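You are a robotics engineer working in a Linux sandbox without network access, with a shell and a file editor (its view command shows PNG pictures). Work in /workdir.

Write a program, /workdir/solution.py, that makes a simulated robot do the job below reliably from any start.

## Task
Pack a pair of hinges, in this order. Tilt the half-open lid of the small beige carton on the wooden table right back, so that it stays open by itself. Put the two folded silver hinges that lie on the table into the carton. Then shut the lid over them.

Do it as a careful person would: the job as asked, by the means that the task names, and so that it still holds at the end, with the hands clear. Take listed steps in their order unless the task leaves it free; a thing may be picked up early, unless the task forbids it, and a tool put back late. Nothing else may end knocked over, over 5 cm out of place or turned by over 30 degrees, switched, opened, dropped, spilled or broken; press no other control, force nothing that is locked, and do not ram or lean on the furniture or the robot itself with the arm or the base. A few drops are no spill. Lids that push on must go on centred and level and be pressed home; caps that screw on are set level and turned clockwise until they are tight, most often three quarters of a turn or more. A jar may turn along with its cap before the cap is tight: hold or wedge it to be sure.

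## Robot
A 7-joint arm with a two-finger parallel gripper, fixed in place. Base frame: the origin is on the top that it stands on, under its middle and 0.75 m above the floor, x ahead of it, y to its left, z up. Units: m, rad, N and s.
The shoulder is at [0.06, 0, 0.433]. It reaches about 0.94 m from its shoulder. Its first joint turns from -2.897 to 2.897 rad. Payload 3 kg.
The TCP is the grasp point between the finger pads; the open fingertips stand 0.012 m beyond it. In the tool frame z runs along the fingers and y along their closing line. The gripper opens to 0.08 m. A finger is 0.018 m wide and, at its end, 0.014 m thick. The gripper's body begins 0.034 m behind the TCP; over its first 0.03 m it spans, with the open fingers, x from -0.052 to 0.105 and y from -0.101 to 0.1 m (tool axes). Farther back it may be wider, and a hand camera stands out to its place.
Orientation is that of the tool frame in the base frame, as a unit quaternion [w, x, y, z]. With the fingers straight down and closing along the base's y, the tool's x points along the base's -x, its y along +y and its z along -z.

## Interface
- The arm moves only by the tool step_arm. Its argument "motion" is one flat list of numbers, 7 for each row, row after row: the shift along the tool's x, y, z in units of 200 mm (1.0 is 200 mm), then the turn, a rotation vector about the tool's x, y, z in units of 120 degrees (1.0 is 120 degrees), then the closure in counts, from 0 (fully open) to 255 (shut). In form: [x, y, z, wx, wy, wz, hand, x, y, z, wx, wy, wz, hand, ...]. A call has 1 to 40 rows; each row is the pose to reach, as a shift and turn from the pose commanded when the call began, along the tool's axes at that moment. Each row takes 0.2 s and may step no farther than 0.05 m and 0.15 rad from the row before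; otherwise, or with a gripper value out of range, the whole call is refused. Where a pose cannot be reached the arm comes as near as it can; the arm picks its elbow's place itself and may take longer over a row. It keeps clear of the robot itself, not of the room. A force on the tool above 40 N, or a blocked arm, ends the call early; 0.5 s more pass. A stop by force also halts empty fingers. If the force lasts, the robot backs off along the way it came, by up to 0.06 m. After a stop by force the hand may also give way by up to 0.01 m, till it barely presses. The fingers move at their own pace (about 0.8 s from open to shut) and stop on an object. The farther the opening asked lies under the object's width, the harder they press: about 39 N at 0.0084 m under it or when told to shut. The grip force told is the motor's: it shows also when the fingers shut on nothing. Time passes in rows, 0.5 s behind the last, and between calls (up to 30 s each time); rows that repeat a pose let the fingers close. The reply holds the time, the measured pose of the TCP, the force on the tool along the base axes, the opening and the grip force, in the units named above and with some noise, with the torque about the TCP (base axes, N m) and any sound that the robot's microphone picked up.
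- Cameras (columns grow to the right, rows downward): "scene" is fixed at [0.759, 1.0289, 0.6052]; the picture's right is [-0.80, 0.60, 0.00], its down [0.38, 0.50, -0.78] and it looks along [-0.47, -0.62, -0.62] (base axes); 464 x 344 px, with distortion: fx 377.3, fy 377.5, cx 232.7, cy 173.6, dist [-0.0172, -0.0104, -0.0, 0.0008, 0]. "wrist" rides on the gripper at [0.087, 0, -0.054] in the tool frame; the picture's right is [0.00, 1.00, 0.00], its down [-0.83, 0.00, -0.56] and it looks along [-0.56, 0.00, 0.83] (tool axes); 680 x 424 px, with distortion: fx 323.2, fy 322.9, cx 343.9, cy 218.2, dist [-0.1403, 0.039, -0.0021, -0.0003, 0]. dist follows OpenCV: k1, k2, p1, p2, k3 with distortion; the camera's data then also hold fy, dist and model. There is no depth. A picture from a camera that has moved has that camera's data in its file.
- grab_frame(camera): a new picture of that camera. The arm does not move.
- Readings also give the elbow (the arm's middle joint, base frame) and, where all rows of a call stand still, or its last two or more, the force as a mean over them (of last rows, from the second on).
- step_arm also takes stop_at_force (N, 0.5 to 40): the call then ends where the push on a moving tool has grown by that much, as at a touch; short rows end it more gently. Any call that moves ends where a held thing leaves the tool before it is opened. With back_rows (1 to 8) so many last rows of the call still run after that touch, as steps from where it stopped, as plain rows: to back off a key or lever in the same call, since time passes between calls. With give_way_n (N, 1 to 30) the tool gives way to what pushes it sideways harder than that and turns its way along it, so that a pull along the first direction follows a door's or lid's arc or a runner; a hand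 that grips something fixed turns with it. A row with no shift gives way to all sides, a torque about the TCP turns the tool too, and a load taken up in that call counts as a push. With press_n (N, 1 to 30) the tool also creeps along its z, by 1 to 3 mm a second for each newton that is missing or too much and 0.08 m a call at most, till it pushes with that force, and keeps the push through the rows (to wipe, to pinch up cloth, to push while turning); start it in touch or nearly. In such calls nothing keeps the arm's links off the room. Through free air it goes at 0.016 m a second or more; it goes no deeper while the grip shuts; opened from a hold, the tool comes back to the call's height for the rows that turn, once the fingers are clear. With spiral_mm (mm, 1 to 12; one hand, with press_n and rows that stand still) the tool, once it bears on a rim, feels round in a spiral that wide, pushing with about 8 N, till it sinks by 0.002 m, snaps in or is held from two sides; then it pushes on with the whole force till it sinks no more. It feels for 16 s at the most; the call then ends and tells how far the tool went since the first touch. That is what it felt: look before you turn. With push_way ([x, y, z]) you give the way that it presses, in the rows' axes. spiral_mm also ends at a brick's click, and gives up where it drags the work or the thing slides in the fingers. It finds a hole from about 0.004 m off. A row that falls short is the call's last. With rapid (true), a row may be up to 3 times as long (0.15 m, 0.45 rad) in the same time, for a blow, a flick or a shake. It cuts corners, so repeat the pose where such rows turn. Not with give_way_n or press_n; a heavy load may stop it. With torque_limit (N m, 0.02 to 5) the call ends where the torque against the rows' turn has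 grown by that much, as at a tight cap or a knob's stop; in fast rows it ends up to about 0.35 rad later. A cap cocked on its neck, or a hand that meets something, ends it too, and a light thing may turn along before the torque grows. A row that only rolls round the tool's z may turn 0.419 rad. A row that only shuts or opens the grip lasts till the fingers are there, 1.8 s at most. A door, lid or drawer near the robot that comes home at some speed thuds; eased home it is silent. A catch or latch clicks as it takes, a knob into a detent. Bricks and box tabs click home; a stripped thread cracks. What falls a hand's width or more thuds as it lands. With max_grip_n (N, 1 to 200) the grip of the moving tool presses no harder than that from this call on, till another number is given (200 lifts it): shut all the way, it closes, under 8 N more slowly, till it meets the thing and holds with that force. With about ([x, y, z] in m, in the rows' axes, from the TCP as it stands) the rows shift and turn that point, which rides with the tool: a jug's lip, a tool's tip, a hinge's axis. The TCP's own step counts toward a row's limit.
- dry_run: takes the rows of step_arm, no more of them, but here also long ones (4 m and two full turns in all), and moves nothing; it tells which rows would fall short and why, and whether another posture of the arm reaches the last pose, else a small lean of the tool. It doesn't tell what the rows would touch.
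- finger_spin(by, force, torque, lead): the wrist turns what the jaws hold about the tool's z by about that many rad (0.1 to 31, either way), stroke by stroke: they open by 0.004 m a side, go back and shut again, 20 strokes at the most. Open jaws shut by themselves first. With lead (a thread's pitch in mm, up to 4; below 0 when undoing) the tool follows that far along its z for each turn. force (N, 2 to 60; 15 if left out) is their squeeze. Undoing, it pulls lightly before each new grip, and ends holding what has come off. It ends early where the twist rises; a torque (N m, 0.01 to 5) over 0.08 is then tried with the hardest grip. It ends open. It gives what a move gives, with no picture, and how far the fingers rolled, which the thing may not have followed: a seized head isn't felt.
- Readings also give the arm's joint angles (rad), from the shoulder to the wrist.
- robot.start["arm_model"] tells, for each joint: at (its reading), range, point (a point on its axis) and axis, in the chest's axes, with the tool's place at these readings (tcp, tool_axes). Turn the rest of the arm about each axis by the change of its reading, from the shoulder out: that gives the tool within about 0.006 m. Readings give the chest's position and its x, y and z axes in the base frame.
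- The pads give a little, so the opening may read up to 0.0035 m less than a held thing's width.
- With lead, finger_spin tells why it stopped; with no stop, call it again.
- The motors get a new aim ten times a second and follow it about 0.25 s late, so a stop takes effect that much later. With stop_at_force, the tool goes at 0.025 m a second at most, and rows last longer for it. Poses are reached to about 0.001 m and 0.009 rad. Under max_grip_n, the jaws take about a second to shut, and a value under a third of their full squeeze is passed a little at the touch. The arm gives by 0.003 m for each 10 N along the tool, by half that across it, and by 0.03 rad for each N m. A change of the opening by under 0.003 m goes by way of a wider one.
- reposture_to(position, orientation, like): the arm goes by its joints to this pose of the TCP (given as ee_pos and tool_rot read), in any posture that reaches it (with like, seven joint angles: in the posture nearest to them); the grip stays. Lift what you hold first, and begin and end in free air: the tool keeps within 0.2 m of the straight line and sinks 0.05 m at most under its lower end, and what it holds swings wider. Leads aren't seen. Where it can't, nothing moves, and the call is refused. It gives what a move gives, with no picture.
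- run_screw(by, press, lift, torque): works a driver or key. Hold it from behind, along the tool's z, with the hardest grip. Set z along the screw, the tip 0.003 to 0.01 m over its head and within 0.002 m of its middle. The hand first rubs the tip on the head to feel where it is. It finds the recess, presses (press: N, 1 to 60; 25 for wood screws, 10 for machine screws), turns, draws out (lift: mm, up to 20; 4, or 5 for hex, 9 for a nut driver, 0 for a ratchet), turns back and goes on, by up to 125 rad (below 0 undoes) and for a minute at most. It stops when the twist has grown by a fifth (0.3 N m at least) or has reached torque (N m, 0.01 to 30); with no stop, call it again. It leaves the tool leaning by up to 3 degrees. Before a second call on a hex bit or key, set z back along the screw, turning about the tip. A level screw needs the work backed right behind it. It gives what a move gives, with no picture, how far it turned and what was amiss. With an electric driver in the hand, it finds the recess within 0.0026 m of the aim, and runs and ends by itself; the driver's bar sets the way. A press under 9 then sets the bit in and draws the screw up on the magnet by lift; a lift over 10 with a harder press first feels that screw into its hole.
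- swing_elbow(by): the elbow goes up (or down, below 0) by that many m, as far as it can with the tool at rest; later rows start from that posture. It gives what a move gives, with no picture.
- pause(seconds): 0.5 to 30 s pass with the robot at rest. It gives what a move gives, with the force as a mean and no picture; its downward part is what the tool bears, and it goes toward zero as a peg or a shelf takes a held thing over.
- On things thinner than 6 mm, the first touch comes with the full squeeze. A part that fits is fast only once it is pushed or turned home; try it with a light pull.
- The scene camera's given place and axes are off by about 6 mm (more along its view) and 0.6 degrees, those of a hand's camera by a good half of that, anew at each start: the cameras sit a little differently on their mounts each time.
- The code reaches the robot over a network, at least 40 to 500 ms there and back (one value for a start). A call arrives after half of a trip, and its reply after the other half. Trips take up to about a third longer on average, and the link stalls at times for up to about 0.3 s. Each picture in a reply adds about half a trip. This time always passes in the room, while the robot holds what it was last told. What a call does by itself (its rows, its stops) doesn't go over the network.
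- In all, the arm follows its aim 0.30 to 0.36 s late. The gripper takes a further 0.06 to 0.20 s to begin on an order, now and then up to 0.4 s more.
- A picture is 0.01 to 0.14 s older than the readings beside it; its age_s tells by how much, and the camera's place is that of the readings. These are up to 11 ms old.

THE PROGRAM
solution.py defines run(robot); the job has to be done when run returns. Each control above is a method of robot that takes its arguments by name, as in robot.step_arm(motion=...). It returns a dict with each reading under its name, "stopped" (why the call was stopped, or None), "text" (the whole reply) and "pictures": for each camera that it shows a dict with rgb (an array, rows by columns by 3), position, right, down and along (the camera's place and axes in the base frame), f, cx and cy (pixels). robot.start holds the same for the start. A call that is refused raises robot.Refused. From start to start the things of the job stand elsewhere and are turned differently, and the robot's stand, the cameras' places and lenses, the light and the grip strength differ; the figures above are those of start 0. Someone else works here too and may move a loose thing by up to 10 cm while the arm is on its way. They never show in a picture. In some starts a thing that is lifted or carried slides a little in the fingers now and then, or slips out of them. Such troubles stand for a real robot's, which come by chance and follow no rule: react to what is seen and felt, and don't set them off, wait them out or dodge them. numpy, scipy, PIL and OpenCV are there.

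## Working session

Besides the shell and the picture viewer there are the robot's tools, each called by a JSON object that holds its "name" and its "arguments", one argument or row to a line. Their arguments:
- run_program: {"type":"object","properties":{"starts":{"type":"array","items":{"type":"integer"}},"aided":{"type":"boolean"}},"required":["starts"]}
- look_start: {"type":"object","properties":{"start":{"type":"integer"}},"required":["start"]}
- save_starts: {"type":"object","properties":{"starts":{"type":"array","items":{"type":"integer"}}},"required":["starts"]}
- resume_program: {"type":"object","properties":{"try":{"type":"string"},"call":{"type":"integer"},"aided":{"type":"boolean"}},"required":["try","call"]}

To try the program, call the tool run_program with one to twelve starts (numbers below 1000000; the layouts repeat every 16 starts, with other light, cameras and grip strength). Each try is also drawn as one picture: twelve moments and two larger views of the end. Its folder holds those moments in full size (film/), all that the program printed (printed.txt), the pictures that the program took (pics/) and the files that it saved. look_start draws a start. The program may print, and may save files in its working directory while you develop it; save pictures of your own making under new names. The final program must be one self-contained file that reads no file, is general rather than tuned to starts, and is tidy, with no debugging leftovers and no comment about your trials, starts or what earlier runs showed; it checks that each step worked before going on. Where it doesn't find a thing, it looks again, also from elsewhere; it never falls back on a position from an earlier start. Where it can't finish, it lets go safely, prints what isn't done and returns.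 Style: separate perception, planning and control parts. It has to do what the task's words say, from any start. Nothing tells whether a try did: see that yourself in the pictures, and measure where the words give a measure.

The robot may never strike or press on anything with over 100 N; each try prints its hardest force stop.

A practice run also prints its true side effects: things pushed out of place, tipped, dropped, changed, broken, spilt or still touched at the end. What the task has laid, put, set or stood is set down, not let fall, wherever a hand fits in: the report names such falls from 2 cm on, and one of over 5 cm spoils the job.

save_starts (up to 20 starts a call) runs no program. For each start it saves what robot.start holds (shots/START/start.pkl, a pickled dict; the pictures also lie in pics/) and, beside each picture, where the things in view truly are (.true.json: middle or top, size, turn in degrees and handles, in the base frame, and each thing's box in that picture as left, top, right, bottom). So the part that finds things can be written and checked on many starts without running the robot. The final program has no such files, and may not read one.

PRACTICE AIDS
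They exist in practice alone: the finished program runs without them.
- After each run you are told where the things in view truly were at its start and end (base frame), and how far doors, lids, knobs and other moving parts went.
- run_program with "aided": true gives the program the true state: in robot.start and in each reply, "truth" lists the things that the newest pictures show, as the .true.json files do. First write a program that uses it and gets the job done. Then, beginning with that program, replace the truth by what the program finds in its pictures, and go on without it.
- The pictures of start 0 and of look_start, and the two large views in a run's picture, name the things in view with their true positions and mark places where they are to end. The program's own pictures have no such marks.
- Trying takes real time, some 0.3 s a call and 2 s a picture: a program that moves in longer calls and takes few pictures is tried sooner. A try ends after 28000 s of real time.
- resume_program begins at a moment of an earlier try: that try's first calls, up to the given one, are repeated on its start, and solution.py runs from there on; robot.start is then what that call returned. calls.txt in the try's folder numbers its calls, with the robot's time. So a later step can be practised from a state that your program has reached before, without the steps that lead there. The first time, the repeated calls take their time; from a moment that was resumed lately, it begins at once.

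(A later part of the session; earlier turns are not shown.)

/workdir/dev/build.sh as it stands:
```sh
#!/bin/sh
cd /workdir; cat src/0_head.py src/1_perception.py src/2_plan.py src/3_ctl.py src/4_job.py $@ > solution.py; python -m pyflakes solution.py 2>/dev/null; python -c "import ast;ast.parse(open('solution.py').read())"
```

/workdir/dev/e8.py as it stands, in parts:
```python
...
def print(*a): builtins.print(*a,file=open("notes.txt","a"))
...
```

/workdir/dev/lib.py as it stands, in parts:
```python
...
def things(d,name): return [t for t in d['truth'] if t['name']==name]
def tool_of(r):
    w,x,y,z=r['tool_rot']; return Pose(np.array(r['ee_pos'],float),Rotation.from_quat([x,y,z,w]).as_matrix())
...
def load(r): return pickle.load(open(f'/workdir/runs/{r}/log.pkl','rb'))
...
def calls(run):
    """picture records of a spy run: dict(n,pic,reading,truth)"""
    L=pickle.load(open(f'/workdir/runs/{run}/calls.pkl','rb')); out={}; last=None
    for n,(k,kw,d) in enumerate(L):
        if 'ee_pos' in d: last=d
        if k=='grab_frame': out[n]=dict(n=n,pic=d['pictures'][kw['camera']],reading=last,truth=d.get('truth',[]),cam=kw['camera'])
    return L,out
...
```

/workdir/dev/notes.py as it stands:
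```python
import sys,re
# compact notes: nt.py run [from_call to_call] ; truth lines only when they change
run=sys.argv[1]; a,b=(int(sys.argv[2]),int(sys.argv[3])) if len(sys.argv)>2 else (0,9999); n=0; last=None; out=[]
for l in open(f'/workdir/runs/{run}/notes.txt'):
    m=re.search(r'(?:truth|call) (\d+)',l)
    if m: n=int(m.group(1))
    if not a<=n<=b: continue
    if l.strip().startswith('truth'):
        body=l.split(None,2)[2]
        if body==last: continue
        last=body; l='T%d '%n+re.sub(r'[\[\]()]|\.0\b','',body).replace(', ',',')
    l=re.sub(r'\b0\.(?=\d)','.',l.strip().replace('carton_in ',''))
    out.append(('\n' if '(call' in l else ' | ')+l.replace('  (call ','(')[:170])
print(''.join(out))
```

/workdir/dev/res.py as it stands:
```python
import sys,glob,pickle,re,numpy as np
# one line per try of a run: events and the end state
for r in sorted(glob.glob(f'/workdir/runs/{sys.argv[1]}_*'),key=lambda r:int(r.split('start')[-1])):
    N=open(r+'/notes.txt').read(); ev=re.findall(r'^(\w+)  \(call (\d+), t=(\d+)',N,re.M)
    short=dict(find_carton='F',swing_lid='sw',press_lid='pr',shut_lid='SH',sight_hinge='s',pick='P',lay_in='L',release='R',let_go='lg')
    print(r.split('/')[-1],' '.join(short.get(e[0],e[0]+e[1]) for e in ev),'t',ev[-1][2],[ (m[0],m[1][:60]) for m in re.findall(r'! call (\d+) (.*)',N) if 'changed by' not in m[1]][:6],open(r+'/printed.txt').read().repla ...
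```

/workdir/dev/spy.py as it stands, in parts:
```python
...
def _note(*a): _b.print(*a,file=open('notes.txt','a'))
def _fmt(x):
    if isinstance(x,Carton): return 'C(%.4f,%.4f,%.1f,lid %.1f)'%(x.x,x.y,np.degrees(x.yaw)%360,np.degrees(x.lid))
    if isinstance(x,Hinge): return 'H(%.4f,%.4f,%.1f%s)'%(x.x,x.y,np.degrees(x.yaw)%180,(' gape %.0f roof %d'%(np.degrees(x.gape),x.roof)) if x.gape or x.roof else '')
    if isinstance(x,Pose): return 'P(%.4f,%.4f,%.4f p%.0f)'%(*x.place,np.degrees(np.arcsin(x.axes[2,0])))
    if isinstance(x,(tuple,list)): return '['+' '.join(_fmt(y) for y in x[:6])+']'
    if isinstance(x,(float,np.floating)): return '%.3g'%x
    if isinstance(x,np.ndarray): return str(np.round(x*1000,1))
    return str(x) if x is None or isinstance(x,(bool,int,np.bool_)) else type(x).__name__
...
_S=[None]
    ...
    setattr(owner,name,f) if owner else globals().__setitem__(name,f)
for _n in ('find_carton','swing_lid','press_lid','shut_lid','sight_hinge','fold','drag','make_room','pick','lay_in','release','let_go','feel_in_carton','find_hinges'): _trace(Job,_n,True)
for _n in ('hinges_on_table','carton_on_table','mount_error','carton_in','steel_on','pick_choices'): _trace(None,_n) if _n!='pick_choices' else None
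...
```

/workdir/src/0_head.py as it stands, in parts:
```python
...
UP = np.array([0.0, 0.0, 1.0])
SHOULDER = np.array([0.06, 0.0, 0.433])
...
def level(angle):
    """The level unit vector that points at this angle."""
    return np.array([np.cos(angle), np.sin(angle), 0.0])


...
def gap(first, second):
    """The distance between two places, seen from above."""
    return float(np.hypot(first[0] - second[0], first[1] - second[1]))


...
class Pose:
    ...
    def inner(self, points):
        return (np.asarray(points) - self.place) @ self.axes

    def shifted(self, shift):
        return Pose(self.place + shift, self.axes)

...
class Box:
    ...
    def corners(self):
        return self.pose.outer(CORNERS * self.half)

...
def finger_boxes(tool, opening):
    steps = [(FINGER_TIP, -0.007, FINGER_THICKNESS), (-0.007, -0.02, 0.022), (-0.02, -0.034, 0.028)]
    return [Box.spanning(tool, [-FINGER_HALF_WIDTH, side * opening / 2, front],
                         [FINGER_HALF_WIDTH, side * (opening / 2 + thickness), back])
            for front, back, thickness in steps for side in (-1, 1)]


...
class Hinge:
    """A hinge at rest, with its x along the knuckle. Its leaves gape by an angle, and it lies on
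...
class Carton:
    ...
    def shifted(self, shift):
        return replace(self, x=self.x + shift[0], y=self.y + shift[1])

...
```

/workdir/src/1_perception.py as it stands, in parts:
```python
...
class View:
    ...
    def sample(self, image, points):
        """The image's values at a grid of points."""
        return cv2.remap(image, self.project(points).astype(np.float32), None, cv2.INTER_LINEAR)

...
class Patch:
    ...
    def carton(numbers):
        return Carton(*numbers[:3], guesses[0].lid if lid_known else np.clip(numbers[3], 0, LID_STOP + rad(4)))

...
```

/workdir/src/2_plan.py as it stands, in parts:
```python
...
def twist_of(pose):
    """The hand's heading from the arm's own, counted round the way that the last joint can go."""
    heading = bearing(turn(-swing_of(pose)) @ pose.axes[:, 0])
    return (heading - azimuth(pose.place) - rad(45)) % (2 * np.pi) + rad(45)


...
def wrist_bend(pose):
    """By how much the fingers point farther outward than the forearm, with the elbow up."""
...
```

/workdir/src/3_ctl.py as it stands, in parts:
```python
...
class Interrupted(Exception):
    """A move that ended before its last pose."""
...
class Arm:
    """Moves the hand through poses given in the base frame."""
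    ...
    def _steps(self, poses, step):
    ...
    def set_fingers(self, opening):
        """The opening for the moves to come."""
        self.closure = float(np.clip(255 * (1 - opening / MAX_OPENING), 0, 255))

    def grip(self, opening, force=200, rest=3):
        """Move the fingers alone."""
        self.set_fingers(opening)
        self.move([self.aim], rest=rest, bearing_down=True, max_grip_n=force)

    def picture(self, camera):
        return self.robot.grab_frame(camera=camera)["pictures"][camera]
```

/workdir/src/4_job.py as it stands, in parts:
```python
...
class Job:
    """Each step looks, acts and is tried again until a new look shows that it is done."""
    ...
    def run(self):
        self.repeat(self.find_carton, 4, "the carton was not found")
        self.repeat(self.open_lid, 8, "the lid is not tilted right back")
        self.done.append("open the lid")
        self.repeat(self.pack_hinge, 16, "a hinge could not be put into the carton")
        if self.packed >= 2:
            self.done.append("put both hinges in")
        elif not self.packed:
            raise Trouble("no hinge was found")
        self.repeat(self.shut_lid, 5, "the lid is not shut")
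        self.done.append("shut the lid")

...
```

```bash
cd /workdir && cat > dev/drop.py <<'E'


import random as _random
_DROP=dict(n=0,phase=None)
def _rng():
    if 'rng' not in _DROP: _DROP['rng']=_random.Random(int(_S[0].start['pictures']['wrist']['rgb'].sum())); _DROP['which']=_DROP['rng'].choice([1,2,2]); _DROP['at']=_DROP['rng'].choice(_PHASES)
    return _DROP['rng']
_PHASES=[0,0,1,1,1,1,2]
_lay=Job.lay_in
def _lay_in(self,markings):
    _rng(); _DROP['n']+=1; _DROP['phase']=0 if _DROP['n']==_DROP['which'] else None
    try: return _lay(self,markings)
    finally: _DROP['phase']=None
Job.lay_in=_lay_in
_move=Arm.move
def _move2(self,poses,step=0.04,**kw):
    ph=_DROP['phase']
    if ph is not None: _DROP['phase']+=1
    if ph!=_DROP.get('at',-1): return _move(self,poses,step,**kw)
    _DROP['phase']=None
    steps=self._steps(poses,min(step,0.008) if ph==1 else step); f=_rng().uniform(0.3,1.0) if ph!=1 else _rng().uniform(0.6,0.95)
    k=max(2,min(len(steps),int(round(f*len(steps))))); _note('    DROP phase %d at %d of %d (call %d)'%(ph,k,len(steps),_S[0].n))
    _move(self,steps[:k],step,rest=0)
    self.set_fingers(0.026); _move(self,[self.aim],rest=2); _move(self,[self.aim.shifted(0.004*UP)],rest=0); self.grip(0.0,14)
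    raise Interrupted('test drop')
Arm.move=_move2
E
cat > dev/shift.py <<'E'


import random as _random
_SH=dict(count={})
def _hook(name):
    g=getattr(Job,name)
    def f(self,*a,**k):
        if 'rng' not in _SH:
            r=_SH['rng']=_random.Random(int(_S[0].start['pictures']['wrist']['rgb'].sum()))
            _SH['plan']=r.sample([('open_lid',1,'c'),('swing_lid',1,'c'),('open_lid',2,'c'),('press_lid',1,'c'),('shut_lid',1,'c'),('sight_hinge',1,'h'),('sight_hinge',2,'h'),('pick',1,'h'),('pick',2,'h'),('sight_hinge',1,'c'),('lay_in',1,'c'),('lay_in',2,'c')],3)
        n=_SH['count'][name]=_SH['count'].get(name,0)+1; r=_SH['rng']
        for what in [p[2] for p in _SH['plan'] if p[:2]==(name,n)]:
            d=r.uniform(0.03,0.1)*level(r.uniform(0,6.28)); t=r.uniform(-.35,.35); _note('SHIFT_%s_%s  (call %d, t=0)'%(what,name,_S[0].n),_fmt(d),round(t,2))
            if what=='c': self.carton=replace(self.carton.shifted(d),yaw=self.carton.yaw+t)
            else: h=self.hinges[0]; self.hinges[0]=Hinge(h.x+d[0],h.y+d[1],h.yaw+t)
        return g(self,*a,**k)
    setattr(Job,name,f)
for _n in ('open_lid','swing_lid','press_lid','shut_lid','sight_hinge','pick','lay_in'): _hook(_n)
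E
dev/build.sh dev/spy.py dev/drop.py
```

```text
(no output)
```

{"name": "run_program", "arguments": {
  "starts": [32,36,39,42,45,46,48,55],
  "aided": true
}}

```text
start 32: the program ran to its end; ended at 266 s after 110 calls; force stops 1, the hardest at 40 N; side effects: none; picture: runs/024_start32/film.png
truly, at the start (base frame, m): carton lid middle [0.431, 0.347, 0.045], turned to 65.0 degrees (shut 0.0, open 150.0); butt hinge middle [0.605, 0.628, 0.003], turned -41.0 degrees; hinge carton top [0.424, 0.354, 0.001], turned -135.0 degrees; butt hinge middle [0.376, 0.435, 0.003], turned -101.0 degrees; hinge leaf middle [0.377, 0.437, 0.005], turned to 180.0 degrees (shut 180.0, open 0.0); hinge carton middle [0.424, 0.354, 0.014], turned -135.0 degrees
truly, at the end (base frame, m): carton lid middle [0.417, 0.36, 0.027], turned to -0.0 degrees (shut 0.0, open 150.0); hinge carton top [0.419, 0.359, 0.001], turned -135.0 degrees; hinge carton middle [0.419, 0.359, 0.014], turned -135.0 degrees; twin electrodes middle [0.561, 0.005, 0.135], slid to -0.0 (shut 0.0, open 0.031); welding shuttle middle [0.507, 0.002, 0.028], slid to 0.0 (shut 0.0, open 0.105)
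truly, parts that move: carton lid turns from 0 (shut) to 150 (open) degrees: 65 at the start, -0 to 150 on the way, -0 at the end; hinge leaf turns from 180 (shut) to 0 (open) degrees: 180 at the start, 179.8 to 180 on the way, 179.8 at the end; hinge leaf turns from 180 (shut) to 0 (open) degrees: 180 at the start, 180 to 180 on the way, 180 at the end; hinge leaf turns from 180 (shut) to 0 (open) degrees: 180 at the start, 180 to 180 on the way, 180 at the end; twin electrodes slides from 0 (shut) to 31 (open) mm: -0 at the start, -0 to -0 on the way, -0 at the end; welding shuttle slides from 0 (shut) to 105 (open) mm: 0 at the start, 0 to 0 on the way, 0 at the end; hinge leaf turns from 180 (shut) to 0 (open) degrees: 180 at the start, 180 to 180 on the way, 180 at the end; hinge leaf turns from 180 (shut) to 0 (open) degrees: 180 at the start, 180 to 180 on the way, 180 at the end
Trying again: stopped in row 1: the force on the tool passed its limit at 40 N (the readings are from after the stop); the commanded pose is now the measured one
Trying again: test drop
Both hinges are in the carton and its lid is shut.

start 36: the program ran to its end; ended at 262 s after 108 calls; force stops 0; side effects: none; picture: runs/024_start36/film.png
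truly, at the start (base frame, m): carton lid middle [0.431, 0.347, 0.045], turned to 65.0 degrees (shut 0.0, open 150.0); butt hinge middle [0.506, 0.396, 0.003], turned -115.0 degrees; hinge carton top [0.424, 0.354, 0.001], turned -135.0 degrees; butt hinge middle [0.28, 0.111, 0.003], turned 45.0 degrees; hinge carton middle [0.424, 0.354, 0.014], turned -135.0 degrees; hinge leaf middle [0.507, 0.397, 0.005], turned to 180.0 degrees (shut 180.0, open 0.0); hinge leaf middle [0.279, 0.11, 0.005], turned to 180.0 degrees (shut 180.0, open 0.0); twin electrodes middle [0.561, 0.005, 0.135], slid to -0.0 (shut 0.0, open 0.031); welding shuttle middle [0.507, 0.002, 0.028], slid to 0.0 (shut 0.0, open 0.105)
truly, at the end (base frame, m): carton lid middle [0.419, 0.359, 0.027], turned to -0.0 degrees (shut 0.0, open 150.0); hinge carton top [0.421, 0.358, 0.001], turned -135.0 degrees; hinge carton middle [0.421, 0.358, 0.014], turned -135.0 degrees; twin electrodes middle [0.561, 0.005, 0.135], slid to -0.0 (shut 0.0, open 0.031); welding shuttle middle [0.507, 0.002, 0.028], slid to 0.0 (shut 0.0, open 0.105)
truly, parts that move: carton lid turns from 0 (shut) to 150 (open) degrees: 65 at the start, -0 to 150 on the way, -0 at the end; hinge leaf turns from 180 (shut) to 0 (open) degrees: 180 at the start, 180 to 180 on the way, 180 at the end; hinge leaf turns from 180 (shut) to 0 (open) degrees: 180 at the start, 180 to 180 on the way, 180 at the end; twin electrodes slides from 0 (shut) to 31 (open) mm: -0 at the start, -0 to -0 on the way, -0 at the end; welding shuttle slides from 0 (shut) to 105 (open) mm: 0 at the start, 0 to 0 on the way, 0 at the end; hinge leaf turns from 180 (shut) to 0 (open) degrees: 180 at the start, 180 to 180 on the way, 180 at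 the end; hinge leaf turns from 180 (shut) to 0 (open) degrees: 180 at the start, 180 to 180 on the way, 180 at the end; hinge leaf turns from 180 (shut) to 0 (open) degrees: 180 at the start, 180 to 180 on the way, 180 at the end
Trying again: the hinge left the fingers
Both hinges are in the carton and its lid is shut.

start 39: the program ran to its end; ended at 278 s after 138 calls; force stops 2, the hardest at 40 N; side effects: none; picture: runs/024_start39/film.png
truly, at the start (base frame, m): carton lid middle [0.431, 0.347, 0.045], turned to 65.0 degrees (shut 0.0, open 150.0); butt hinge middle [0.364, 0.392, 0.003], turned 32.0 degrees; hinge carton top [0.424, 0.354, 0.001], turned -135.0 degrees; butt hinge middle [0.191, 0.277, 0.003], turned 35.0 degrees; hinge leaf middle [0.19, 0.276, 0.005], turned to 180.0 degrees (shut 180.0, open 0.0); hinge leaf middle [0.363, 0.392, 0.005], turned to 180.0 degrees (shut 180.0, open 0.0); hinge carton middle [0.424, 0.354, 0.014], turned -135.0 degrees
truly, at the end (base frame, m): carton lid middle [0.419, 0.358, 0.027], turned to -0.0 degrees (shut 0.0, open 150.0); hinge carton top [0.421, 0.356, 0.001], turned -135.0 degrees; hinge carton middle [0.421, 0.356, 0.014], turned -135.0 degrees; twin electrodes middle [0.561, 0.005, 0.135], slid to -0.0 (shut 0.0, open 0.031); welding shuttle middle [0.507, 0.002, 0.028], slid to 0.0 (shut 0.0, open 0.105)
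truly, parts that move: carton lid turns from 0 (shut) to 150 (open) degrees: 65 at the start, -0 to 149.9 on the way, -0 at the end; hinge leaf turns from 180 (shut) to 0 (open) degrees: 180 at the start, 180 to 180 on the way, 180 at the end; hinge leaf turns from 180 (shut) to 0 (open) degrees: 180 at the start, 180 to 180 on the way, 180 at the end; twin electrodes slides from 0 (shut) to 31 (open) mm: -0 at the start, -0 to -0 on the way, -0 at the end; welding shuttle slides from 0 (shut) to 105 (open) mm: 0 at the start, 0 to 0 on the way, 0 at the end; hinge leaf turns from 180 (shut) to 0 (open) degrees: 180 at the start, 180 to 180 on the way, 180 at the end; hinge leaf turns from 180 (shut) to 0 (open) degrees: 179.6 at the start, 179.6 to 179.6 on the way, 179.6 at the end; hinge leaf turns from 180 (shut) to 0 (open) degrees: 172.4 at the start, 172.4 to 172.4 on the way, 172.4 at the end
Trying again: stopped in row 1: the force on the tool passed its limit at 40 N (the readings are from after the stop); the commanded pose is now the measured one
Trying again: stopped in row 1: the force on the tool passed its limit at 40 N (the readings are from after the stop); the commanded pose is now the measured one
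Trying again: test drop
Both hinges are in the carton and its lid is shut.

start 42: the program ran to its end; ended at 214 s after 98 calls; force stops 0; side effects: none; picture: runs/024_start42/film.png
truly, at the start (base frame, m): carton lid middle [0.395, 0.312, 0.045], turned to 65.0 degrees (shut 0.0, open 150.0); butt hinge middle [0.3, 0.428, 0.003], turned -57.0 degrees; hinge carton top [0.389, 0.318, 0.001], turned -135.0 degrees; butt hinge middle [0.28, 0.264, 0.003], turned 37.0 degrees; hinge carton middle [0.389, 0.318, 0.014], turned -135.0 degrees; hinge leaf middle [0.299, 0.43, 0.005], turned to 180.0 degrees (shut 180.0, open 0.0); hinge leaf middle [0.278, 0.263, 0.005], turned to 180.0 degrees (shut 180.0, open 0.0)
truly, at the end (base frame, m): carton lid middle [0.387, 0.323, 0.027], turned to -0.0 degrees (shut 0.0, open 150.0); hinge carton top [0.389, 0.321, 0.001], turned -135.0 degrees; hinge carton middle [0.389, 0.321, 0.014], turned -135.0 degrees; welding shuttle middle [0.472, -0.033, 0.028], slid to 0.0 (shut 0.0, open 0.105)
truly, parts that move: carton lid turns from 0 (shut) to 150 (open) degrees: 65 at the start, -0 to 150 on the way, -0 at the end; hinge leaf turns from 180 (shut) to 0 (open) degrees: 180 at the start, 180 to 180 on the way, 180 at the end; hinge leaf turns from 180 (shut) to 0 (open) degrees: 180 at the start, 180 to 180 on the way, 180 at the end; twin electrodes slides from 0 (shut) to 31 (open) mm: -0 at the start, -0 to -0 on the way, -0 at the end; welding shuttle slides from 0 (shut) to 105 (open) mm: 0 at the start, 0 to 0 on the way, 0 at the end; hinge leaf turns from 180 (shut) to 0 (open) degrees: 180 at the start, 180 to 180 on the way, 180 at the end; hinge leaf turns from 180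 (shut) to 0 (open) degrees: 177.1 at the start, 177.1 to 177.1 on the way, 177.1 at the end; hinge leaf turns from 180 (shut) to 0 (open) degrees: 177.2 at the start, 177.2 to 177.2 on the way, 177.2 at the end
Trying again: the hinge left the fingers
Both hinges are in the carton and its lid is shut.

start 45: the program ran to its end; ended at 348 s after 156 calls; force stops 2, the hardest at 40 N; side effects: none; picture: runs/024_start45/film.png
truly, at the start (base frame, m): carton lid middle [0.431, 0.347, 0.045], turned to 65.0 degrees (shut 0.0, open 150.0); butt hinge middle [0.602, 0.493, 0.003], turned -2.0 degrees; hinge carton top [0.424, 0.354, 0.001], turned -135.0 degrees; butt hinge middle [0.375, 0.407, 0.003], turned 109.0 degrees; hinge carton middle [0.424, 0.354, 0.014], turned -135.0 degrees; hinge leaf middle [0.376, 0.406, 0.005], turned to 180.0 degrees (shut 180.0, open 0.0); twin electrodes middle [0.561, 0.005, 0.135], slid to -0.0 (shut 0.0, open 0.031); hinge leaf middle [0.6, 0.493, 0.005], turned to 180.0 degrees (shut 180.0, open 0.0); welding shuttle middle [0.507, 0.002, 0.028], slid to 0.0 (shut 0.0, open 0.105)
truly, at the end (base frame, m): carton lid middle [0.42, 0.359, 0.027], turned to -0.0 degrees (shut 0.0, open 150.0); hinge carton top [0.421, 0.358, 0.001], turned -135.0 degrees; hinge carton middle [0.421, 0.358, 0.014], turned -135.0 degrees; twin electrodes middle [0.561, 0.005, 0.135], slid to -0.0 (shut 0.0, open 0.031); welding shuttle middle [0.507, 0.002, 0.028], slid to 0.0 (shut 0.0, open 0.105)
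truly, parts that move: carton lid turns from 0 (shut) to 150 (open) degrees: 65 at the start, -0 to 150 on the way, -0 at the end; hinge leaf turns from 180 (shut) to 0 (open) degrees: 180 at the start, 180 to 180 on the way, 180 at the end; twin electrodes slides from 0 (shut) to 31 (open) mm: -0 at the start, -0 to -0 on the way, -0 at the end; hinge leaf turns from 180 (shut) to 0 (open) degrees: 180 at the start, 180 to 180 on the way, 180 at the end; welding shuttle slides from 0 (shut) to 105 (open) mm: 0 at the start, 0 to 0 on the way, 0 at the end; hinge leaf turns from 180 (shut) to 0 (open) degrees: 180 at the start, 180 to 180 on the way, 180 at the end; hinge leaf turns from 180 (shut) to 0 (open) degrees: 179.9 at the start, 179.9 to 179.9 on the way, 179.9 at the end; hinge leaf turns from 180 (shut) to 0 (open) degrees: 180 at the start, 180 to 180 on the way, 180 at the end
Trying again: stopped in row 1: the force on the tool passed its limit at 40 N (the readings are from after the stop); the commanded pose is now the measured one
Trying again: stopped in row 1: the force on the tool passed its limit at 40 N (the readings are from after the stop); the commanded pose is now the measured one
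Trying again: test drop
Both hinges are in the carton and its lid is shut.

start 46: the program ran to its end; ended at 372 s after 152 calls; force stops 0; side effects: none; picture: runs/024_start46/film.png
truly, at the start (base frame, m): carton lid middle [0.395, 0.312, 0.045], turned to 65.0 degrees (shut 0.0, open 150.0); butt hinge middle [0.474, 0.501, 0.003], turned 9.0 degrees; hinge carton top [0.389, 0.318, 0.001], turned -135.0 degrees; butt hinge middle [0.335, 0.179, 0.003], turned -145.0 degrees; twin electrodes middle [0.525, -0.03, 0.135], slid to -0.0 (shut 0.0, open 0.031); welding shuttle middle [0.472, -0.033, 0.028], slid to 0.0 (shut 0.0, open 0.105); hinge leaf middle [0.336, 0.18, 0.005], turned to 180.0 degrees (shut 180.0, open 0.0); bench welder main switch middle [0.443, -0.184, 0.106], turned to 0.0 degrees (shut 0.0, open 90.0); hinge carton middle [0.389, 0.318, 0.014], turned -135.0 degrees; bench welder heat dial middle [0.395, -0.232, 0.106], turned to 0.0 degrees (shut -50.0, open 50.0)
truly, at the end (base frame, m): carton lid middle [0.382, 0.325, 0.027], turned to -0.0 degrees (shut 0.0, open 150.0); hinge carton top [0.384, 0.323, 0.001], turned -135.0 degrees; hinge carton middle [0.384, 0.323, 0.014], turned -135.0 degrees; twin electrodes middle [0.525, -0.03, 0.135], slid to -0.0 (shut 0.0, open 0.031); welding shuttle middle [0.472, -0.033, 0.028], slid to 0.0 (shut 0.0, open 0.105)
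truly, parts that move: carton lid turns from 0 (shut) to 150 (open) degrees: 65 at the start, -0 to 150 on the way, -0 at the end; twin electrodes slides from 0 (shut) to 31 (open) mm: -0 at the start, -0 to -0 on the way, -0 at the end; welding shuttle slides from 0 (shut) to 105 (open) mm: 0 at the start, 0 to 0 on the way, 0 at the end; hinge leaf turns from 180 (shut) to 0 (open) degrees: 180 at the start, 180 to 180 on the way, 180 at the end; bench welder main switch turns from 0 (shut) to 90 (open) degrees: 0 at the start, 0 to 0 on the way, 0 at the end; bench welder heat dial turns from -50 (shut) to 50 (open) degrees: 0 at the start, 0 to 0 on the way, 0 at the end; hinge leaf turns from 180 (shut) to 0 (open) degrees: 180 at the start, 180 to 180 on the way, 180 at the end; hinge leaf turns from 180 (shut) to 0 (open) degrees: 180 at the start, 180 to 180 on the way, 180 at the end
Trying again: test drop
Trying again: the arm fell short
Both hinges are in the carton and its lid is shut.

start 48: the program ran to its end; ended at 355 s after 162 calls; force stops 1, the hardest at 40 N; side effects: none; picture: runs/024_start48/film.png
truly, at the start (base frame, m): carton lid middle [0.431, 0.347, 0.045], turned to 65.0 degrees (shut 0.0, open 150.0); butt hinge middle [0.605, 0.628, 0.003], turned -40.0 degrees; hinge carton top [0.424, 0.354, 0.001], turned -135.0 degrees; butt hinge middle [0.376, 0.435, 0.003], turned -101.0 degrees; twin electrodes middle [0.561, 0.005, 0.135], slid to -0.0 (shut 0.0, open 0.031); welding shuttle middle [0.507, 0.002, 0.028], slid to 0.0 (shut 0.0, open 0.105); bench welder main switch middle [0.479, -0.149, 0.106], turned to 0.0 degrees (shut 0.0, open 90.0); bench welder heat dial middle [0.43, -0.197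, 0.106], turned to 0.0 degrees (shut -50.0, open 50.0); bench welder weld button middle [0.474, -0.247, 0.211], slid to -0.0 (shut 0.0, open 0.005); hinge carton middle [0.424, 0.354, 0.014], turned -135.0 degrees; steel flap blank middle [0.318, -0.141, 0.001], turned -114.0 degrees; hinge leaf middle [0.377, 0.437, 0.005], turned to 180.0 degrees (shut 180.0, open 0.0)
truly, at the end (base frame, m): carton lid middle [0.452, 0.33, 0.037], turned to 150.0 degrees (shut 0.0, open 150.0); butt hinge middle [0.428, 0.35, 0.009], turned 143.0 degrees; hinge carton top [0.425, 0.352, 0.001], turned -130.0 degrees; hinge carton middle [0.425, 0.352, 0.014], turned -130.0 degrees; hinge leaf middle [0.43, 0.349, 0.007], turned to 180.0 degrees (shut 180.0, open 0.0); hinge leaf middle [0.423, 0.357, 0.006], turned to 180.0 degrees (shut 180.0, open 0.0); twin electrodes middle [0.561, 0.005, 0.135], slid to -0.0 (shut 0.0, open 0.031); welding shuttle middle [0.507, 0.002, 0.028], slid to 0.0 (shut 0.0, open 0.105)
truly, parts that move: carton lid turns from 0 (shut) to 150 (open) degrees: 65 at the start, 65 to 150 on the way, 150 at the end; twin electrodes slides from 0 (shut) to 31 (open) mm: -0 at the start, -0 to -0 on the way, -0 at the end; welding shuttle slides from 0 (shut) to 105 (open) mm: 0 at the start, 0 to 0 on the way, 0 at the end; bench welder main switch turns from 0 (shut) to 90 (open) degrees: 0 at the start, 0 to 0 on the way, 0 at the end; bench welder heat dial turns from -50 (shut) to 50 (open) degrees: 0 at the start, 0 to 0 on the way, 0 at the end; bench welder weld button slides from 0 (shut) to 5 (open) mm: -0 at the start, -0 to -0 on the way, -0 at the end; hinge leaf turns from 180 (shut) to 0 (open) degrees: 180 at the start, 180 to 180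 on the way, 180 at the end; hinge leaf turns from 180 (shut) to 0 (open) degrees: 180 at the start, 180 to 180 on the way, 180 at the end
Trying again: stopped in row 1: the force on the tool passed its limit at 40 N (the readings are from after the stop); the commanded pose is now the measured one
Trying again: test drop
Trying again: the arm fell short
Trying again: the arm fell short
Trying again: the arm fell short
Trying again: the arm fell short
Trying again: the arm fell short
Trying again: the arm fell short
Stopped: the lid is not shut.
Not done: shut the lid.

start 55: the program ran to its end; ended at 275 s after 131 calls; force stops 1, the hardest at 40 N; side effects: none; picture: runs/024_start55/film.png
truly, at the start (base frame, m): carton lid middle [0.431, 0.347, 0.045], turned to 65.0 degrees (shut 0.0, open 150.0); butt hinge middle [0.364, 0.392, 0.003], turned 32.0 degrees; hinge carton top [0.424, 0.354, 0.001], turned -135.0 degrees; butt hinge middle [0.191, 0.277, 0.003], turned 35.0 degrees; twin electrodes middle [0.561, 0.005, 0.135], slid to -0.0 (shut 0.0, open 0.031); welding shuttle middle [0.507, 0.002, 0.028], slid to 0.0 (shut 0.0, open 0.105); hinge carton middle [0.424, 0.354, 0.014], turned -135.0 degrees; bench welder main switch middle [0.479, -0.149, 0.106], turned to 0.0 degrees (shut 0.0, open 90.0); hinge leaf middle [0.363, 0.392, 0.005], turned to 180.0 degrees (shut 180.0, open 0.0); bench welder weld button middle [0.474, -0.247, 0.211], slid to -0.0 (shut 0.0, open 0.005); bench welder heat dial middle [0.43, -0.197, 0.106], turned to 0.0 degrees (shut -50.0, open 50.0)
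truly, at the end (base frame, m): carton lid middle [0.419, 0.36, 0.027], turned to -0.0 degrees (shut 0.0, open 150.0); hinge carton top [0.421, 0.358, 0.001], turned -135.0 degrees; hinge carton middle [0.421, 0.358, 0.014], turned -135.0 degrees; welding shuttle middle [0.507, 0.002, 0.028], slid to 0.0 (shut 0.0, open 0.105)
truly, parts that move: carton lid turns from 0 (shut) to 150 (open) degrees: 65 at the start, -0 to 150 on the way, -0 at the end; twin electrodes slides from 0 (shut) to 31 (open) mm: -0 at the start, -0 to -0 on the way, -0 at the end; welding shuttle slides from 0 (shut) to 105 (open) mm: 0 at the start, 0 to 0 on the way, 0 at the end; bench welder main switch turns from 0 (shut) to 90 (open) degrees: 0 at the start, 0 to 0 on the way, 0 at the end; hinge leaf turns from 180 (shut) to 0 (open) degrees: 180 at the start, 180 to 180 on the way, 180 at the end; bench welder weld button slides from 0 (shut) to 5 (open) mm: -0 at the start, -0 to -0 on the way, -0 at the end; bench welder heat dial turns from -50 (shut) to 50 (open) degrees: 0 at the start, 0 to 0 on the way, 0 at the end; hinge leaf turns from 180 (shut) to 0 (open) degrees: 180 at the start, 180 to 180 on the way, 180 at the end
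Trying again: test drop
Trying again: stopped in row 1: the force on the tool passed its limit at 40 N (the readings are from after the stop); the commanded pose is now the measured one
Both hinges are in the carton and its lid is shut.
```

```bash
cd /workdir && python dev/res.py 024 | cut -c1-200; cat > dev/stops.py <<'E'
exec(open('/workdir/dev/lib.py').read())
# every grip of a hinge: state before and after
for f in sorted(sum((glob.glob(f'/workdir/runs/{a}*/calls.pkl') for a in sys.argv[2:]),[])):
    run=f.split('/')[-2]; L,P=calls(run)
    for n,(k,kw,d) in enumerate(L):
        if k=='step_arm' and kw.get('max_grip_n')==14 and 'press_n' in L[n-1][1]:
            bad='40 N' in (d['stopped'] or '')
            if bad or sys.argv[1]=='all':
                b=L[n-1][2]; T=tool_of(b); pic=P[max(m for m in P if m<n)]; h=min(things(pic,'butt hinge'),key=lambda t:gap(t['centre'],T.place))
                low=min(bx.corners()[:,2].min() for bx in finger_boxes(T,.036)[:2])
                print(run,n,'BAD' if bad else '   ','lean %.0f roll %.1f'%(np.degrees(np.arcsin(T.axes[2,0])),np.degrees(np.arcsin(T.axes[2,1]))),'low %.1f'%(low*1000),'Fz',b['contact_force'][2],d['contact_force'],'off %.1f'%(T.inner(h['centre'])[1]*1000),'w',d['gripper_width'],'dt %.1f'%(d['time']-b['time']),'r %.2f'%gap(T.place,SHOULDER))
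E
python dev/stops.py bad 021 022 023 024; python dev/stops.py all 024 | grep -v BAD
```

```text
024_start32 F sw pr s P lg s P L lg s feel_in_carton65 s P L R SH SH lg t 257 [('43', 'stopped in row 1: the force on the tool passed its limit at ')] Trying again: stopped in row 1: the force on the 
024_start36 F sw pr s P L lg s feel_in_carton60 s P L R SH SH lg t 254 [('93', 'reposture_to [0.562, 0.325, 0.15, 2.412, -0.122, 0.414, -0.9')] Trying again: the hinge left the fingers OK 
024_start39 F sw pr s P lg s P lg s P L R s P L lg s P L R SH SH lg t 274 [('47', 'stopped in row 1: the force on the tool passed its limit at '), ('58', 'stopped in row 1: the force on the tool passe
024_start42 F sw pr s P L R s P L lg s feel_in_carton75 SH SH lg t 207 [] Trying again: the hinge left the fingers OK 
024_start45 F sw pr s P L R s P lg s P lg s P L lg s drag107 s P L R SH SH lg t 343 [('67', 'stopped in row 1: the force on the tool passed its limit at '), ('78', 'stopped in row 1: the force on the 
024_start46 F sw pr s P L R s P L lg s P L lg find_hinges102 s P L R SH SH lg t 366 [('95', 'step_arm [0.909, 0.925, -0.192, 1.787, -2.852, -0.567, -0.23'), ('97', 'step_arm [0.911, 0.867, -0.197, 1.8
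024_start48 F sw pr s P L R s P lg s P L lg s P L R lg SH lg SH lg SH lg SH lg SH lg lg t 353 [('69', 'stopped in row 1: the force on the tool passed its limit at '), ('118', 'step_arm [0.92, 0.944, -
024_start55 F sw pr s P L R s P L lg s P lg s P L R SH SH lg t 267 [('39', 'reposture_to [1.229, 0.021, 0.061, 2.784, -0.543, 0.702, -0.'), ('88', 'stopped in row 1: the force on the tool passed its l
022_start21 44 BAD lean 5 roll -0.0 low 0.1 Fz 3.7 [-0.4, -0.2, 1.9] off 2.2 w 0.0302 dt 0.9 r 0.64
024_start32 43 BAD lean 5 roll -0.1 low 0.2 Fz 2.5 [0.4, 0.2, 0.3] off 0.5 w 0.0215 dt 1.4 r 0.53
024_start39 47 BAD lean 15 roll 0.3 low 0.2 Fz 2.2 [-0.3, -0.1, 1.3] off -2.3 w 0.0308 dt 1.0 r 0.32
024_start39 58 BAD lean 15 roll 0.3 low 0.2 Fz 2.8 [1.1, 0.4, -0.2] off -2.0 w 0.0247 dt 1.6 r 0.32
024_start45 67 BAD lean -0 roll 0.0 low 0.5 Fz 2.2 [0.0, -0.3, 0.6] off 0.0 w 0.031 dt 1.0 r 0.75
024_start45 78 BAD lean -0 roll 0.1 low 0.5 Fz 2.5 [0.2, 0.0, 0.9] off -0.1 w 0.0216 dt 1.3 r 0.75
024_start48 69 BAD lean 20 roll 0.2 low 0.3 Fz 2.9 [-0.3, 0.0, 1.8] off -0.0 w 0.0319 dt 1.3 r 0.80
024_start55 88 BAD lean 5 roll -0.1 low 0.4 Fz 2.7 [-0.5, -0.8, -0.3] off 0.3 w 0.0324 dt 0.9 r 0.53
024_start32 54     lean 5 roll 0.0 low 0.3 Fz 3.0 [0.1, 0.1, 3.1] off 0.7 w 0.0209 dt 2.7 r 0.53
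024_start32 83     lean 15 roll -0.1 low 0.1 Fz 2.9 [0.7, -0.9, 4.0] off 1.0 w 0.0208 dt 2.9 r 0.80
024_start36 46     lean 20 roll -0.2 low 0.1 Fz 3.4 [-0.6, 0.6, 4.0] off -0.5 w 0.0212 dt 2.8 r 0.61
024_start36 79     lean 5 roll -0.0 low 0.4 Fz 3.6 [1.2, -0.1, 3.7] off -0.9 w 0.0211 dt 2.8 r 0.26
024_start39 69     lean 20 roll 0.2 low 0.3 Fz 3.9 [0.4, -0.3, 3.2] off -1.2 w 0.0211 dt 3.6 r 0.32
024_start39 89     lean 5 roll -0.0 low 0.5 Fz 3.9 [0.0, 0.0, 3.0] off -0.6 w 0.0211 dt 3.2 r 0.51
024_start39 112     lean 5 roll -0.0 low 0.3 Fz 2.5 [1.6, 0.0, 3.3] off -0.6 w 0.0209 dt 3.0 r 0.52
024_start42 42     lean 5 roll -0.0 low 0.3 Fz 3.2 [0.4, -0.7, 4.6] off 0.2 w 0.0213 dt 3.1 r 0.35
024_start42 62     lean 5 roll -0.2 low 0.4 Fz 3.8 [0.5, -2.1, 4.4] off 0.3 w 0.0213 dt 3.1 r 0.47
024_start45 46     lean 5 roll 0.0 low 0.3 Fz 3.5 [0.1, -0.3, 3.5] off -1.0 w 0.0209 dt 2.8 r 0.49
024_start45 91     lean 0 roll -0.0 low 0.2 Fz 2.8 [-1.2, -0.9, 3.2] off 0.9 w 0.0208 dt 2.7 r 0.75
024_start45 131     lean 5 roll 0.3 low 0.4 Fz 2.4 [-0.4, -0.5, 2.8] off -1.3 w 0.0211 dt 2.8 r 0.48
024_start46 45     lean 5 roll 0.1 low 0.2 Fz 4.6 [0.0, -2.1, 5.3] off -0.9 w 0.0212 dt 3.4 r 0.67
024_start46 67     lean 5 roll 0.1 low 0.3 Fz 3.6 [0.4, -1.5, 3.9] off 0.5 w 0.0208 dt 3.3 r 0.33
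024_start46 90     lean 5 roll 0.0 low 0.2 Fz 3.3 [0.9, -0.9, 3.8] off 1.4 w 0.0213 dt 3.2 r 0.33
024_start46 125     lean 5 roll -0.0 low 0.1 Fz 3.3 [0.6, -0.6, 3.2] off 1.5 w 0.0208 dt 3.4 r 0.33
024_start48 48     lean 5 roll -0.0 low 0.4 Fz 3.2 [0.4, -1.2, 6.0] off -0.2 w 0.0209 dt 3.2 r 0.53
024_start48 83     lean 20 roll -0.1 low 0.1 Fz 4.0 [-0.8, -0.4, 2.7] off 0.8 w 0.0211 dt 3.2 r 0.80
024_start48 110     lean 20 roll 0.2 low 0.3 Fz 3.6 [-0.6, 0.1, 2.8] off -2.5 w 0.0211 dt 3.2 r 0.48
024_start55 46     lean 15 roll 0.0 low 0.1 Fz 2.3 [-0.3, 0.0, 4.6] off -0.6 w 0.0208 dt 3.0 r 0.32
024_start55 65     lean 5 roll -0.1 low 0.2 Fz 2.9 [-1.1, -1.5, 3.6] off 1.0 w 0.0213 dt 3.0 r 0.51
024_start55 106     lean 4 roll 0.0 low 0.3 Fz 2.4 [0.0, -0.9, 3.5] off -0.2 w 0.0209 dt 3.0 r 0.53
```

```bash
cd /workdir && cat > dev/t33.py <<'E'
exec(open('/workdir/dev/lib.py').read())
Z=[];S=[]
for f in sorted(sum((glob.glob(f'/workdir/runs/{a}*/calls.pkl') for a in ('022','023','024')),[])):
    L=pickle.load(open(f,'rb')); last=None
    for k,kw,d in L:
        if k=='step_arm' and last is not None and not d['stopped'] and 'press_n' not in kw and max(np.linalg.norm(d['contact_force']),np.linalg.norm(last['contact_force']))<1.6:
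            r=np.array(kw['motion'][-7:]); A=tool_of(last); B=tool_of(d); cmd=A.axes@r[:3]*200; act=(B.place-A.place)*1000
            if np.abs(r[:6]).max()<1e-6: Z.append(act)
            elif np.linalg.norm(cmd)<30: S.append([*cmd,*act,np.linalg.norm(r[3:6])*120,'stop_at_force' in kw])
        if 'ee_pos' in d: last=d
Z=np.array(Z);S=np.array(S); print('zero',len(Z),Z.std(0),np.abs(Z).max(0))
n=np.linalg.norm(S[:,:3],axis=1)
for a,b in ((0,1),(1,1.5),(1.5,3),(3,10),(10,30)):
    m=(n>=a)&(n<b); e=S[m,3:6]-S[m,:3]; print(a,b,m.sum(),'err sd',e.std(0),'mean',e.mean(0),'gain',(S[m,3:6]*S[m,:3]).sum()/(S[m,:3]**2).sum(),'max z',np.abs(e[:,2]).max())
E
python dev/t33.py; python dev/notes.py 024_start48 105 135 | cut -c1-1500
```

```text
zero 84 [0.11 0.14 0.17] [0.5 0.8 1. ]
0 1 60 err sd [0.45 0.55 0.47] mean [ 0.08  0.04 -0.  ] gain 1.2352728751928725 max z 1.238738061829871
1 1.5 69 err sd [0.53 0.48 0.47] mean [-0.04  0.08  0.06] gain 1.2361079227922493 max z 1.0999999999999994
1.5 3 23 err sd [0.45 0.49 0.61] mean [ 0.23 -0.06 -0.08] gain 1.1163541180126564 max z 1.3544927393619193
3 10 58 err sd [0.57 0.62 0.44] mean [-0.12  0.08  0.4 ] gain 0.9509224952727979 max z 1.4612619381701313
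10 30 400 err sd [1.09 1.12 2.  ] mean [-0.05 -0.08 -0.22] gain 0.9893529811450741 max z 22.019658899152812
 | T111 .424,.354,48 149.3 .381,.388,.003,33,180,.423,.359,.004,45,0
lay_in(111, t=272) | T113 .424,.354,48 149.3 .382,.393,.025,48,160,.423,.359,.004,45,0 177.5 | follow [P(.0233,.0012,.0225 p22) .94] | C(.4242,.3537,48.1,lid 150.0) | touch_down -.00168 | T116 .424,.354,48 149.3 .427,.356,.024,49,159,.423,.359,.004,45,0 176.7 | follow [P(.0230,.0015,.0224 p23) .91] | C(.4247,.3531,48.1,lid 150.0)
release(116, t=283) | ! call 118 step_arm [.92, .944, -.232, 1.667, -2.81, -.572, -.346] ['out of reach, approached as far as the arm can: row 2 (row 2: joint 5, 6 at its end (1 is at the shou
let_go(118, t=289)
shut_lid(120, t=293) | ! call 121 step_arm [.904, .864, -.206, 1.724, -2.859, -.571, -.25] ['out of reach, approached as far as the arm can: row 2 (row 2: joint 5, 6 at its end (1 is at the sho | T122 .425,.352,50 150 .428,.35,.009,53,180,.425,.356,.004,49,0 | ! call 123 step_arm [.939, .829, -.25, 1.758, -2.817, -.578, .803] ['out of reach, approached as far as the arm can: row 11 (row 11: joint 5, 6 at its end (1 is at the sh | C(.4258,.3507,50.4,lid 151.8) | ! call 125 step_arm [.897, .826, -.22, 1.749, -2.852, -.572, .86] ['out of reach, approached as far as the arm can: row 2 (row 2: joint 5, 6 at its end (1 is at the shoul | C(.4262,.3501,50.5,lid 150.0) | ! call 127 step_arm [.827, .89, -.192, 1.681, -2.868, -.569, .979] ['out of reach, approached as far as the arm can: row 4 (row 4: joint 5, 6 at its end (1 is at the shou
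let_go(127, t=305) | ! call 128 step_arm [.829, .859, -.195, 1.702, -2.864, -.571, .972] ['out of reach, approached as far as the arm can: row 2 (row 2: joint 5, 6 at its end (1 is at the sho
shut_lid(128, t=306) | ! call 129 step_arm [.843, .827, -.211, 1.733, -2.855, -.565, 1.157] ['out of reach, approached as far as the arm can: row 4 (row 4: joint 5, 6 at its end (1 is at the sh | ! call 131 step_arm [.89, .799, -.244, 1.765, -2.819, -.574, 1.789] ['out of reach, approached as far as the arm can: row 7 (row 7: joint 5, 6 at its end (1 is at the sho | C(.4256,.3502,50.9,lid 151.6) | ! call 133 step_arm [.841, .81, -.209, 1.744, -2.864, -.571, 1.642] ['out of reach, approached as far as the arm can: row 3 (row 3: joint 5, 6 at its end (1 is at the sho | C(.4261,.3503,50.7,lid 150.0) | ! call 135 step_arm [.806, .845, -.185, 1.705, -2.876, -.571, 1.522] ['out of reach, approached as far as the arm can: row 2 (row 2: joint 5, 6 at its end (1 is at the sh
let_go(135, t=316)
```

```bash
cd /workdir && python - <<'E'
exec(open('/workdir/dev/lib.py').read())
for run,a,b in (('024_start48',86,119),('024_start46',68,102)):
    L,P=calls(run); last=None
    if run.endswith('48'): print([j['range'] for j in L[0][2]['arm_model']['joints']] if 'joints' in L[0][2]['arm_model'] else L[0][2]['arm_model'])
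    for n,(k,kw,d) in enumerate(L):
        if a<=n<=b and 'joint angles' in d:
            q=np.array(d['joint angles'])
            if last is None or np.abs(q-last).max()>0.15:
                T=tool_of(d); print(n,k[:4],q,'bend %.0f twist %.0f'%(np.degrees(wrist_bend(T)),np.degrees(twist_of(T))),(T.place*1000).round(),T.axes[:,2]); last=q
# how often joint 5 is large
for f in sorted(sum((glob.glob(f'/workdir/runs/{a}*/calls.pkl') for a in ('022','023','024')),[])):
    L=pickle.load(open(f,'rb')); Q=np.array([d['joint angles'] for k,kw,d in L if 'joint angles' in d]); print(f.split('/')[-2][-7:],'%.1f %.1f %.2f;'%(np.abs(Q[:,2]).max(),np.abs(Q[:,4]).max(),Q[:,5].min()),end=' ')
E
```

```text
{'at': [0.19565, -0.07191, 0.04573, 2.63475, 0.00593, 0.57858, 0.23597], 'range': [[-2.86234, 2.86234], [-1.72788, 1.72788], [-2.86234, 2.86234], [0.10472, 3.03687], [-2.86234, 2.86234], [-0.57596, 3.12414], [-3.64774, 2.07694]], 'point': [[0.06, 0.0, 0.0], [0.06, 0.0, 0.0], [0.0378, -0.0044, 0.3152], [0.1177, 0.0153, 0.3211], [0.3888, 0.081, 0.0447], [0.3888, 0.081, 0.0447], [0.4744, 0.1016, -0.0623]], 'axis': [[0.0, 0.0, 1.0], [-0.1944, 0.9809, 0.0], [-0.0704, -0.014, 0.9974], [-0.2389, 0.9711, -0.0033], [0.5316, 0.1279, -0.8373], [-0.234, 0.9722, 0.0], [0.0, 0.0, -1.0]], 'slides': [False, False, False, False, False, False, False], 'tcp': [0.4744, 0.1016, -0.1623], 'tool_axes': [[-1.0, -0.0003, 0.0], [-0.0003, 1.0, 0.0], [0.0, 0.0, -1.0]]}
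87 step [ 0.13  0.75  0.54  2.27 -1.08  0.41 -2.36] bend -9 twist 359 [385. 354.  73.] [-0.  0. -1.]
92 step [ 0.48  0.53  0.36  2.02 -0.21  1.01 -0.2 ] bend -57 twist 200 [410. 381. 179.] [-0.26 -0.27 -0.93]
93 step [ 0.54  0.54  0.3   1.96 -0.16  1.1   0.12] bend -63 twist 179 [414. 384. 190.] [-0.29 -0.3  -0.91]
95 step [ 0.87  0.56  0.03  2.33 -0.07  0.25  1.35] bend -14 twist 106 [365. 395.  96.] [-0. -0. -1.]
97 step [ 0.43  0.61  0.33  2.31 -0.67  0.31 -0.19] bend -13 twist 219 [379. 374.  94.] [ 0. -0. -1.]
99 step [ 0.65  0.57  0.17  2.35 -0.38  0.25  0.58] bend -13 twist 162 [368. 381.  94.] [-0.  0. -1.]
101 step [ 0.76  0.6  -0.    2.25 -1.92  0.06 -0.68] bend 18 twist 320 [354. 374.  91.] [ 0.26  0.17 -0.95]
102 step [ 0.72  0.68  0.06  2.19 -2.2   0.12 -0.76] bend 24 twist 340 [351. 372.  64.] [ 0.29  0.19 -0.94]
112 step [ 1.11  1.   -0.36  1.68 -2.57 -0.58 -0.42] bend -8 twist 357 [366. 375.  47.] [-0. -0. -1.]
114 step [ 0.91  0.91 -0.22  1.7  -2.82 -0.57 -0.34] bend -10 twist 364 [407. 338.  75.] [ 0.  0. -1.]
69 step [ 0.92  0.69 -0.13  2.5  -1.02 -0.09  1.05] bend 8 twist 170 [272. 315.  30.] [ 0.  0. -1.]
73 step [ 0.66  0.48  0.12  2.62 -0.92  0.07  0.89] bend 1 twist 170 [273. 314.  89.] [ 0.  0. -1.]
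74 step [ 0.11  0.25  0.81  2.55 -0.15  0.86  0.26] bend -49 twist 170 [260. 301. 190.] [-0.29 -0.3  -0.91]
76 step [ 0.92  0.42 -0.03  2.75 -0.64 -0.03  1.69] bend 3 twist 111 [237. 299.  95.] [-0.01 -0.   -1.  ]
78 step [ 0.56  0.45  0.15  2.67 -1.25  0.07  0.2 ] bend 4 twist 225 [255. 283.  94.] [ 0. -0. -1.]
80 step [ 0.79  0.43 -0.01  2.72 -1.03 -0.01  1.03] bend 4 twist 168 [242. 289.  95.] [ 0.  0. -1.]
82 step [ 0.81  0.48 -0.04  2.57 -2.   -0.02 -0.81] bend 15 twist 327 [233. 278.  90.] [ 0.06  0.06 -1.  ]
83 step [ 0.73  0.59  0.06  2.49 -2.22  0.04 -0.94] bend 21 twist 348 [233. 277.  61.] [ 0.06  0.07 -1.  ]
88 step [ 0.62  0.76  0.16  2.4  -2.33  0.14 -0.88] bend 26 twist 348 [233. 276.  13.] [ 0.06  0.07 -1.  ]
92 step [ 1.3   0.98 -0.56  1.99 -2.04 -0.51 -0.87] bend 1 twist 353 [323. 342.  30.] [ 0.01  0.   -1.  ]
94 step [ 1.15  0.9  -0.54  2.01 -2.16 -0.51 -0.89] bend -1 twist 359 [365. 302.  54.] [ 0.  0. -1.]
95 step [ 0.91  0.93 -0.19  1.79 -2.85 -0.57 -0.24] bend -11 twist 359 [366. 304.  53.] [-0.08 -0.07 -0.99]
98 step [ 0.9   0.63 -0.04  2.41 -2.52 -0.02 -0.54] bend 22 twist 348 [232. 275.  53.] [ 0.06  0.06 -1.  ]
start16 0.7 1.5 -0.02; start18 0.7 1.5 -0.27; start19 0.9 1.7 0.30; start21 1.1 1.7 0.14; start22 0.9 1.9 -0.13; start25 0.7 0.9 -0.24; start26 1.4 2.2 0.19; start28 0.9 2.3 -0.47; start17 1.2 2.1 0.17; start20 1.2 2.2 0.02; start21 0.9 1.7 0.28; start23 0.8 1.5 -0.57; start24 0.9 2.2 0.12; start27 0.8 1.7 -0.56; start29 0.8 1.6 -0.50; start30 1.0 1.3 -0.53; start31 0.7 1.1 -0.54; start32 0.6 1.4 0.01; start36 1.3 2.3 0.06; start39 1.0 2.3 0.18; start42 1.0 2.3 0.23; start45 0.9 1.7 0.14; start46 1.4 2.9 -0.57; start48 0.8 2.9 -0.58; start55 1.4 1.2 -0.47; 
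```

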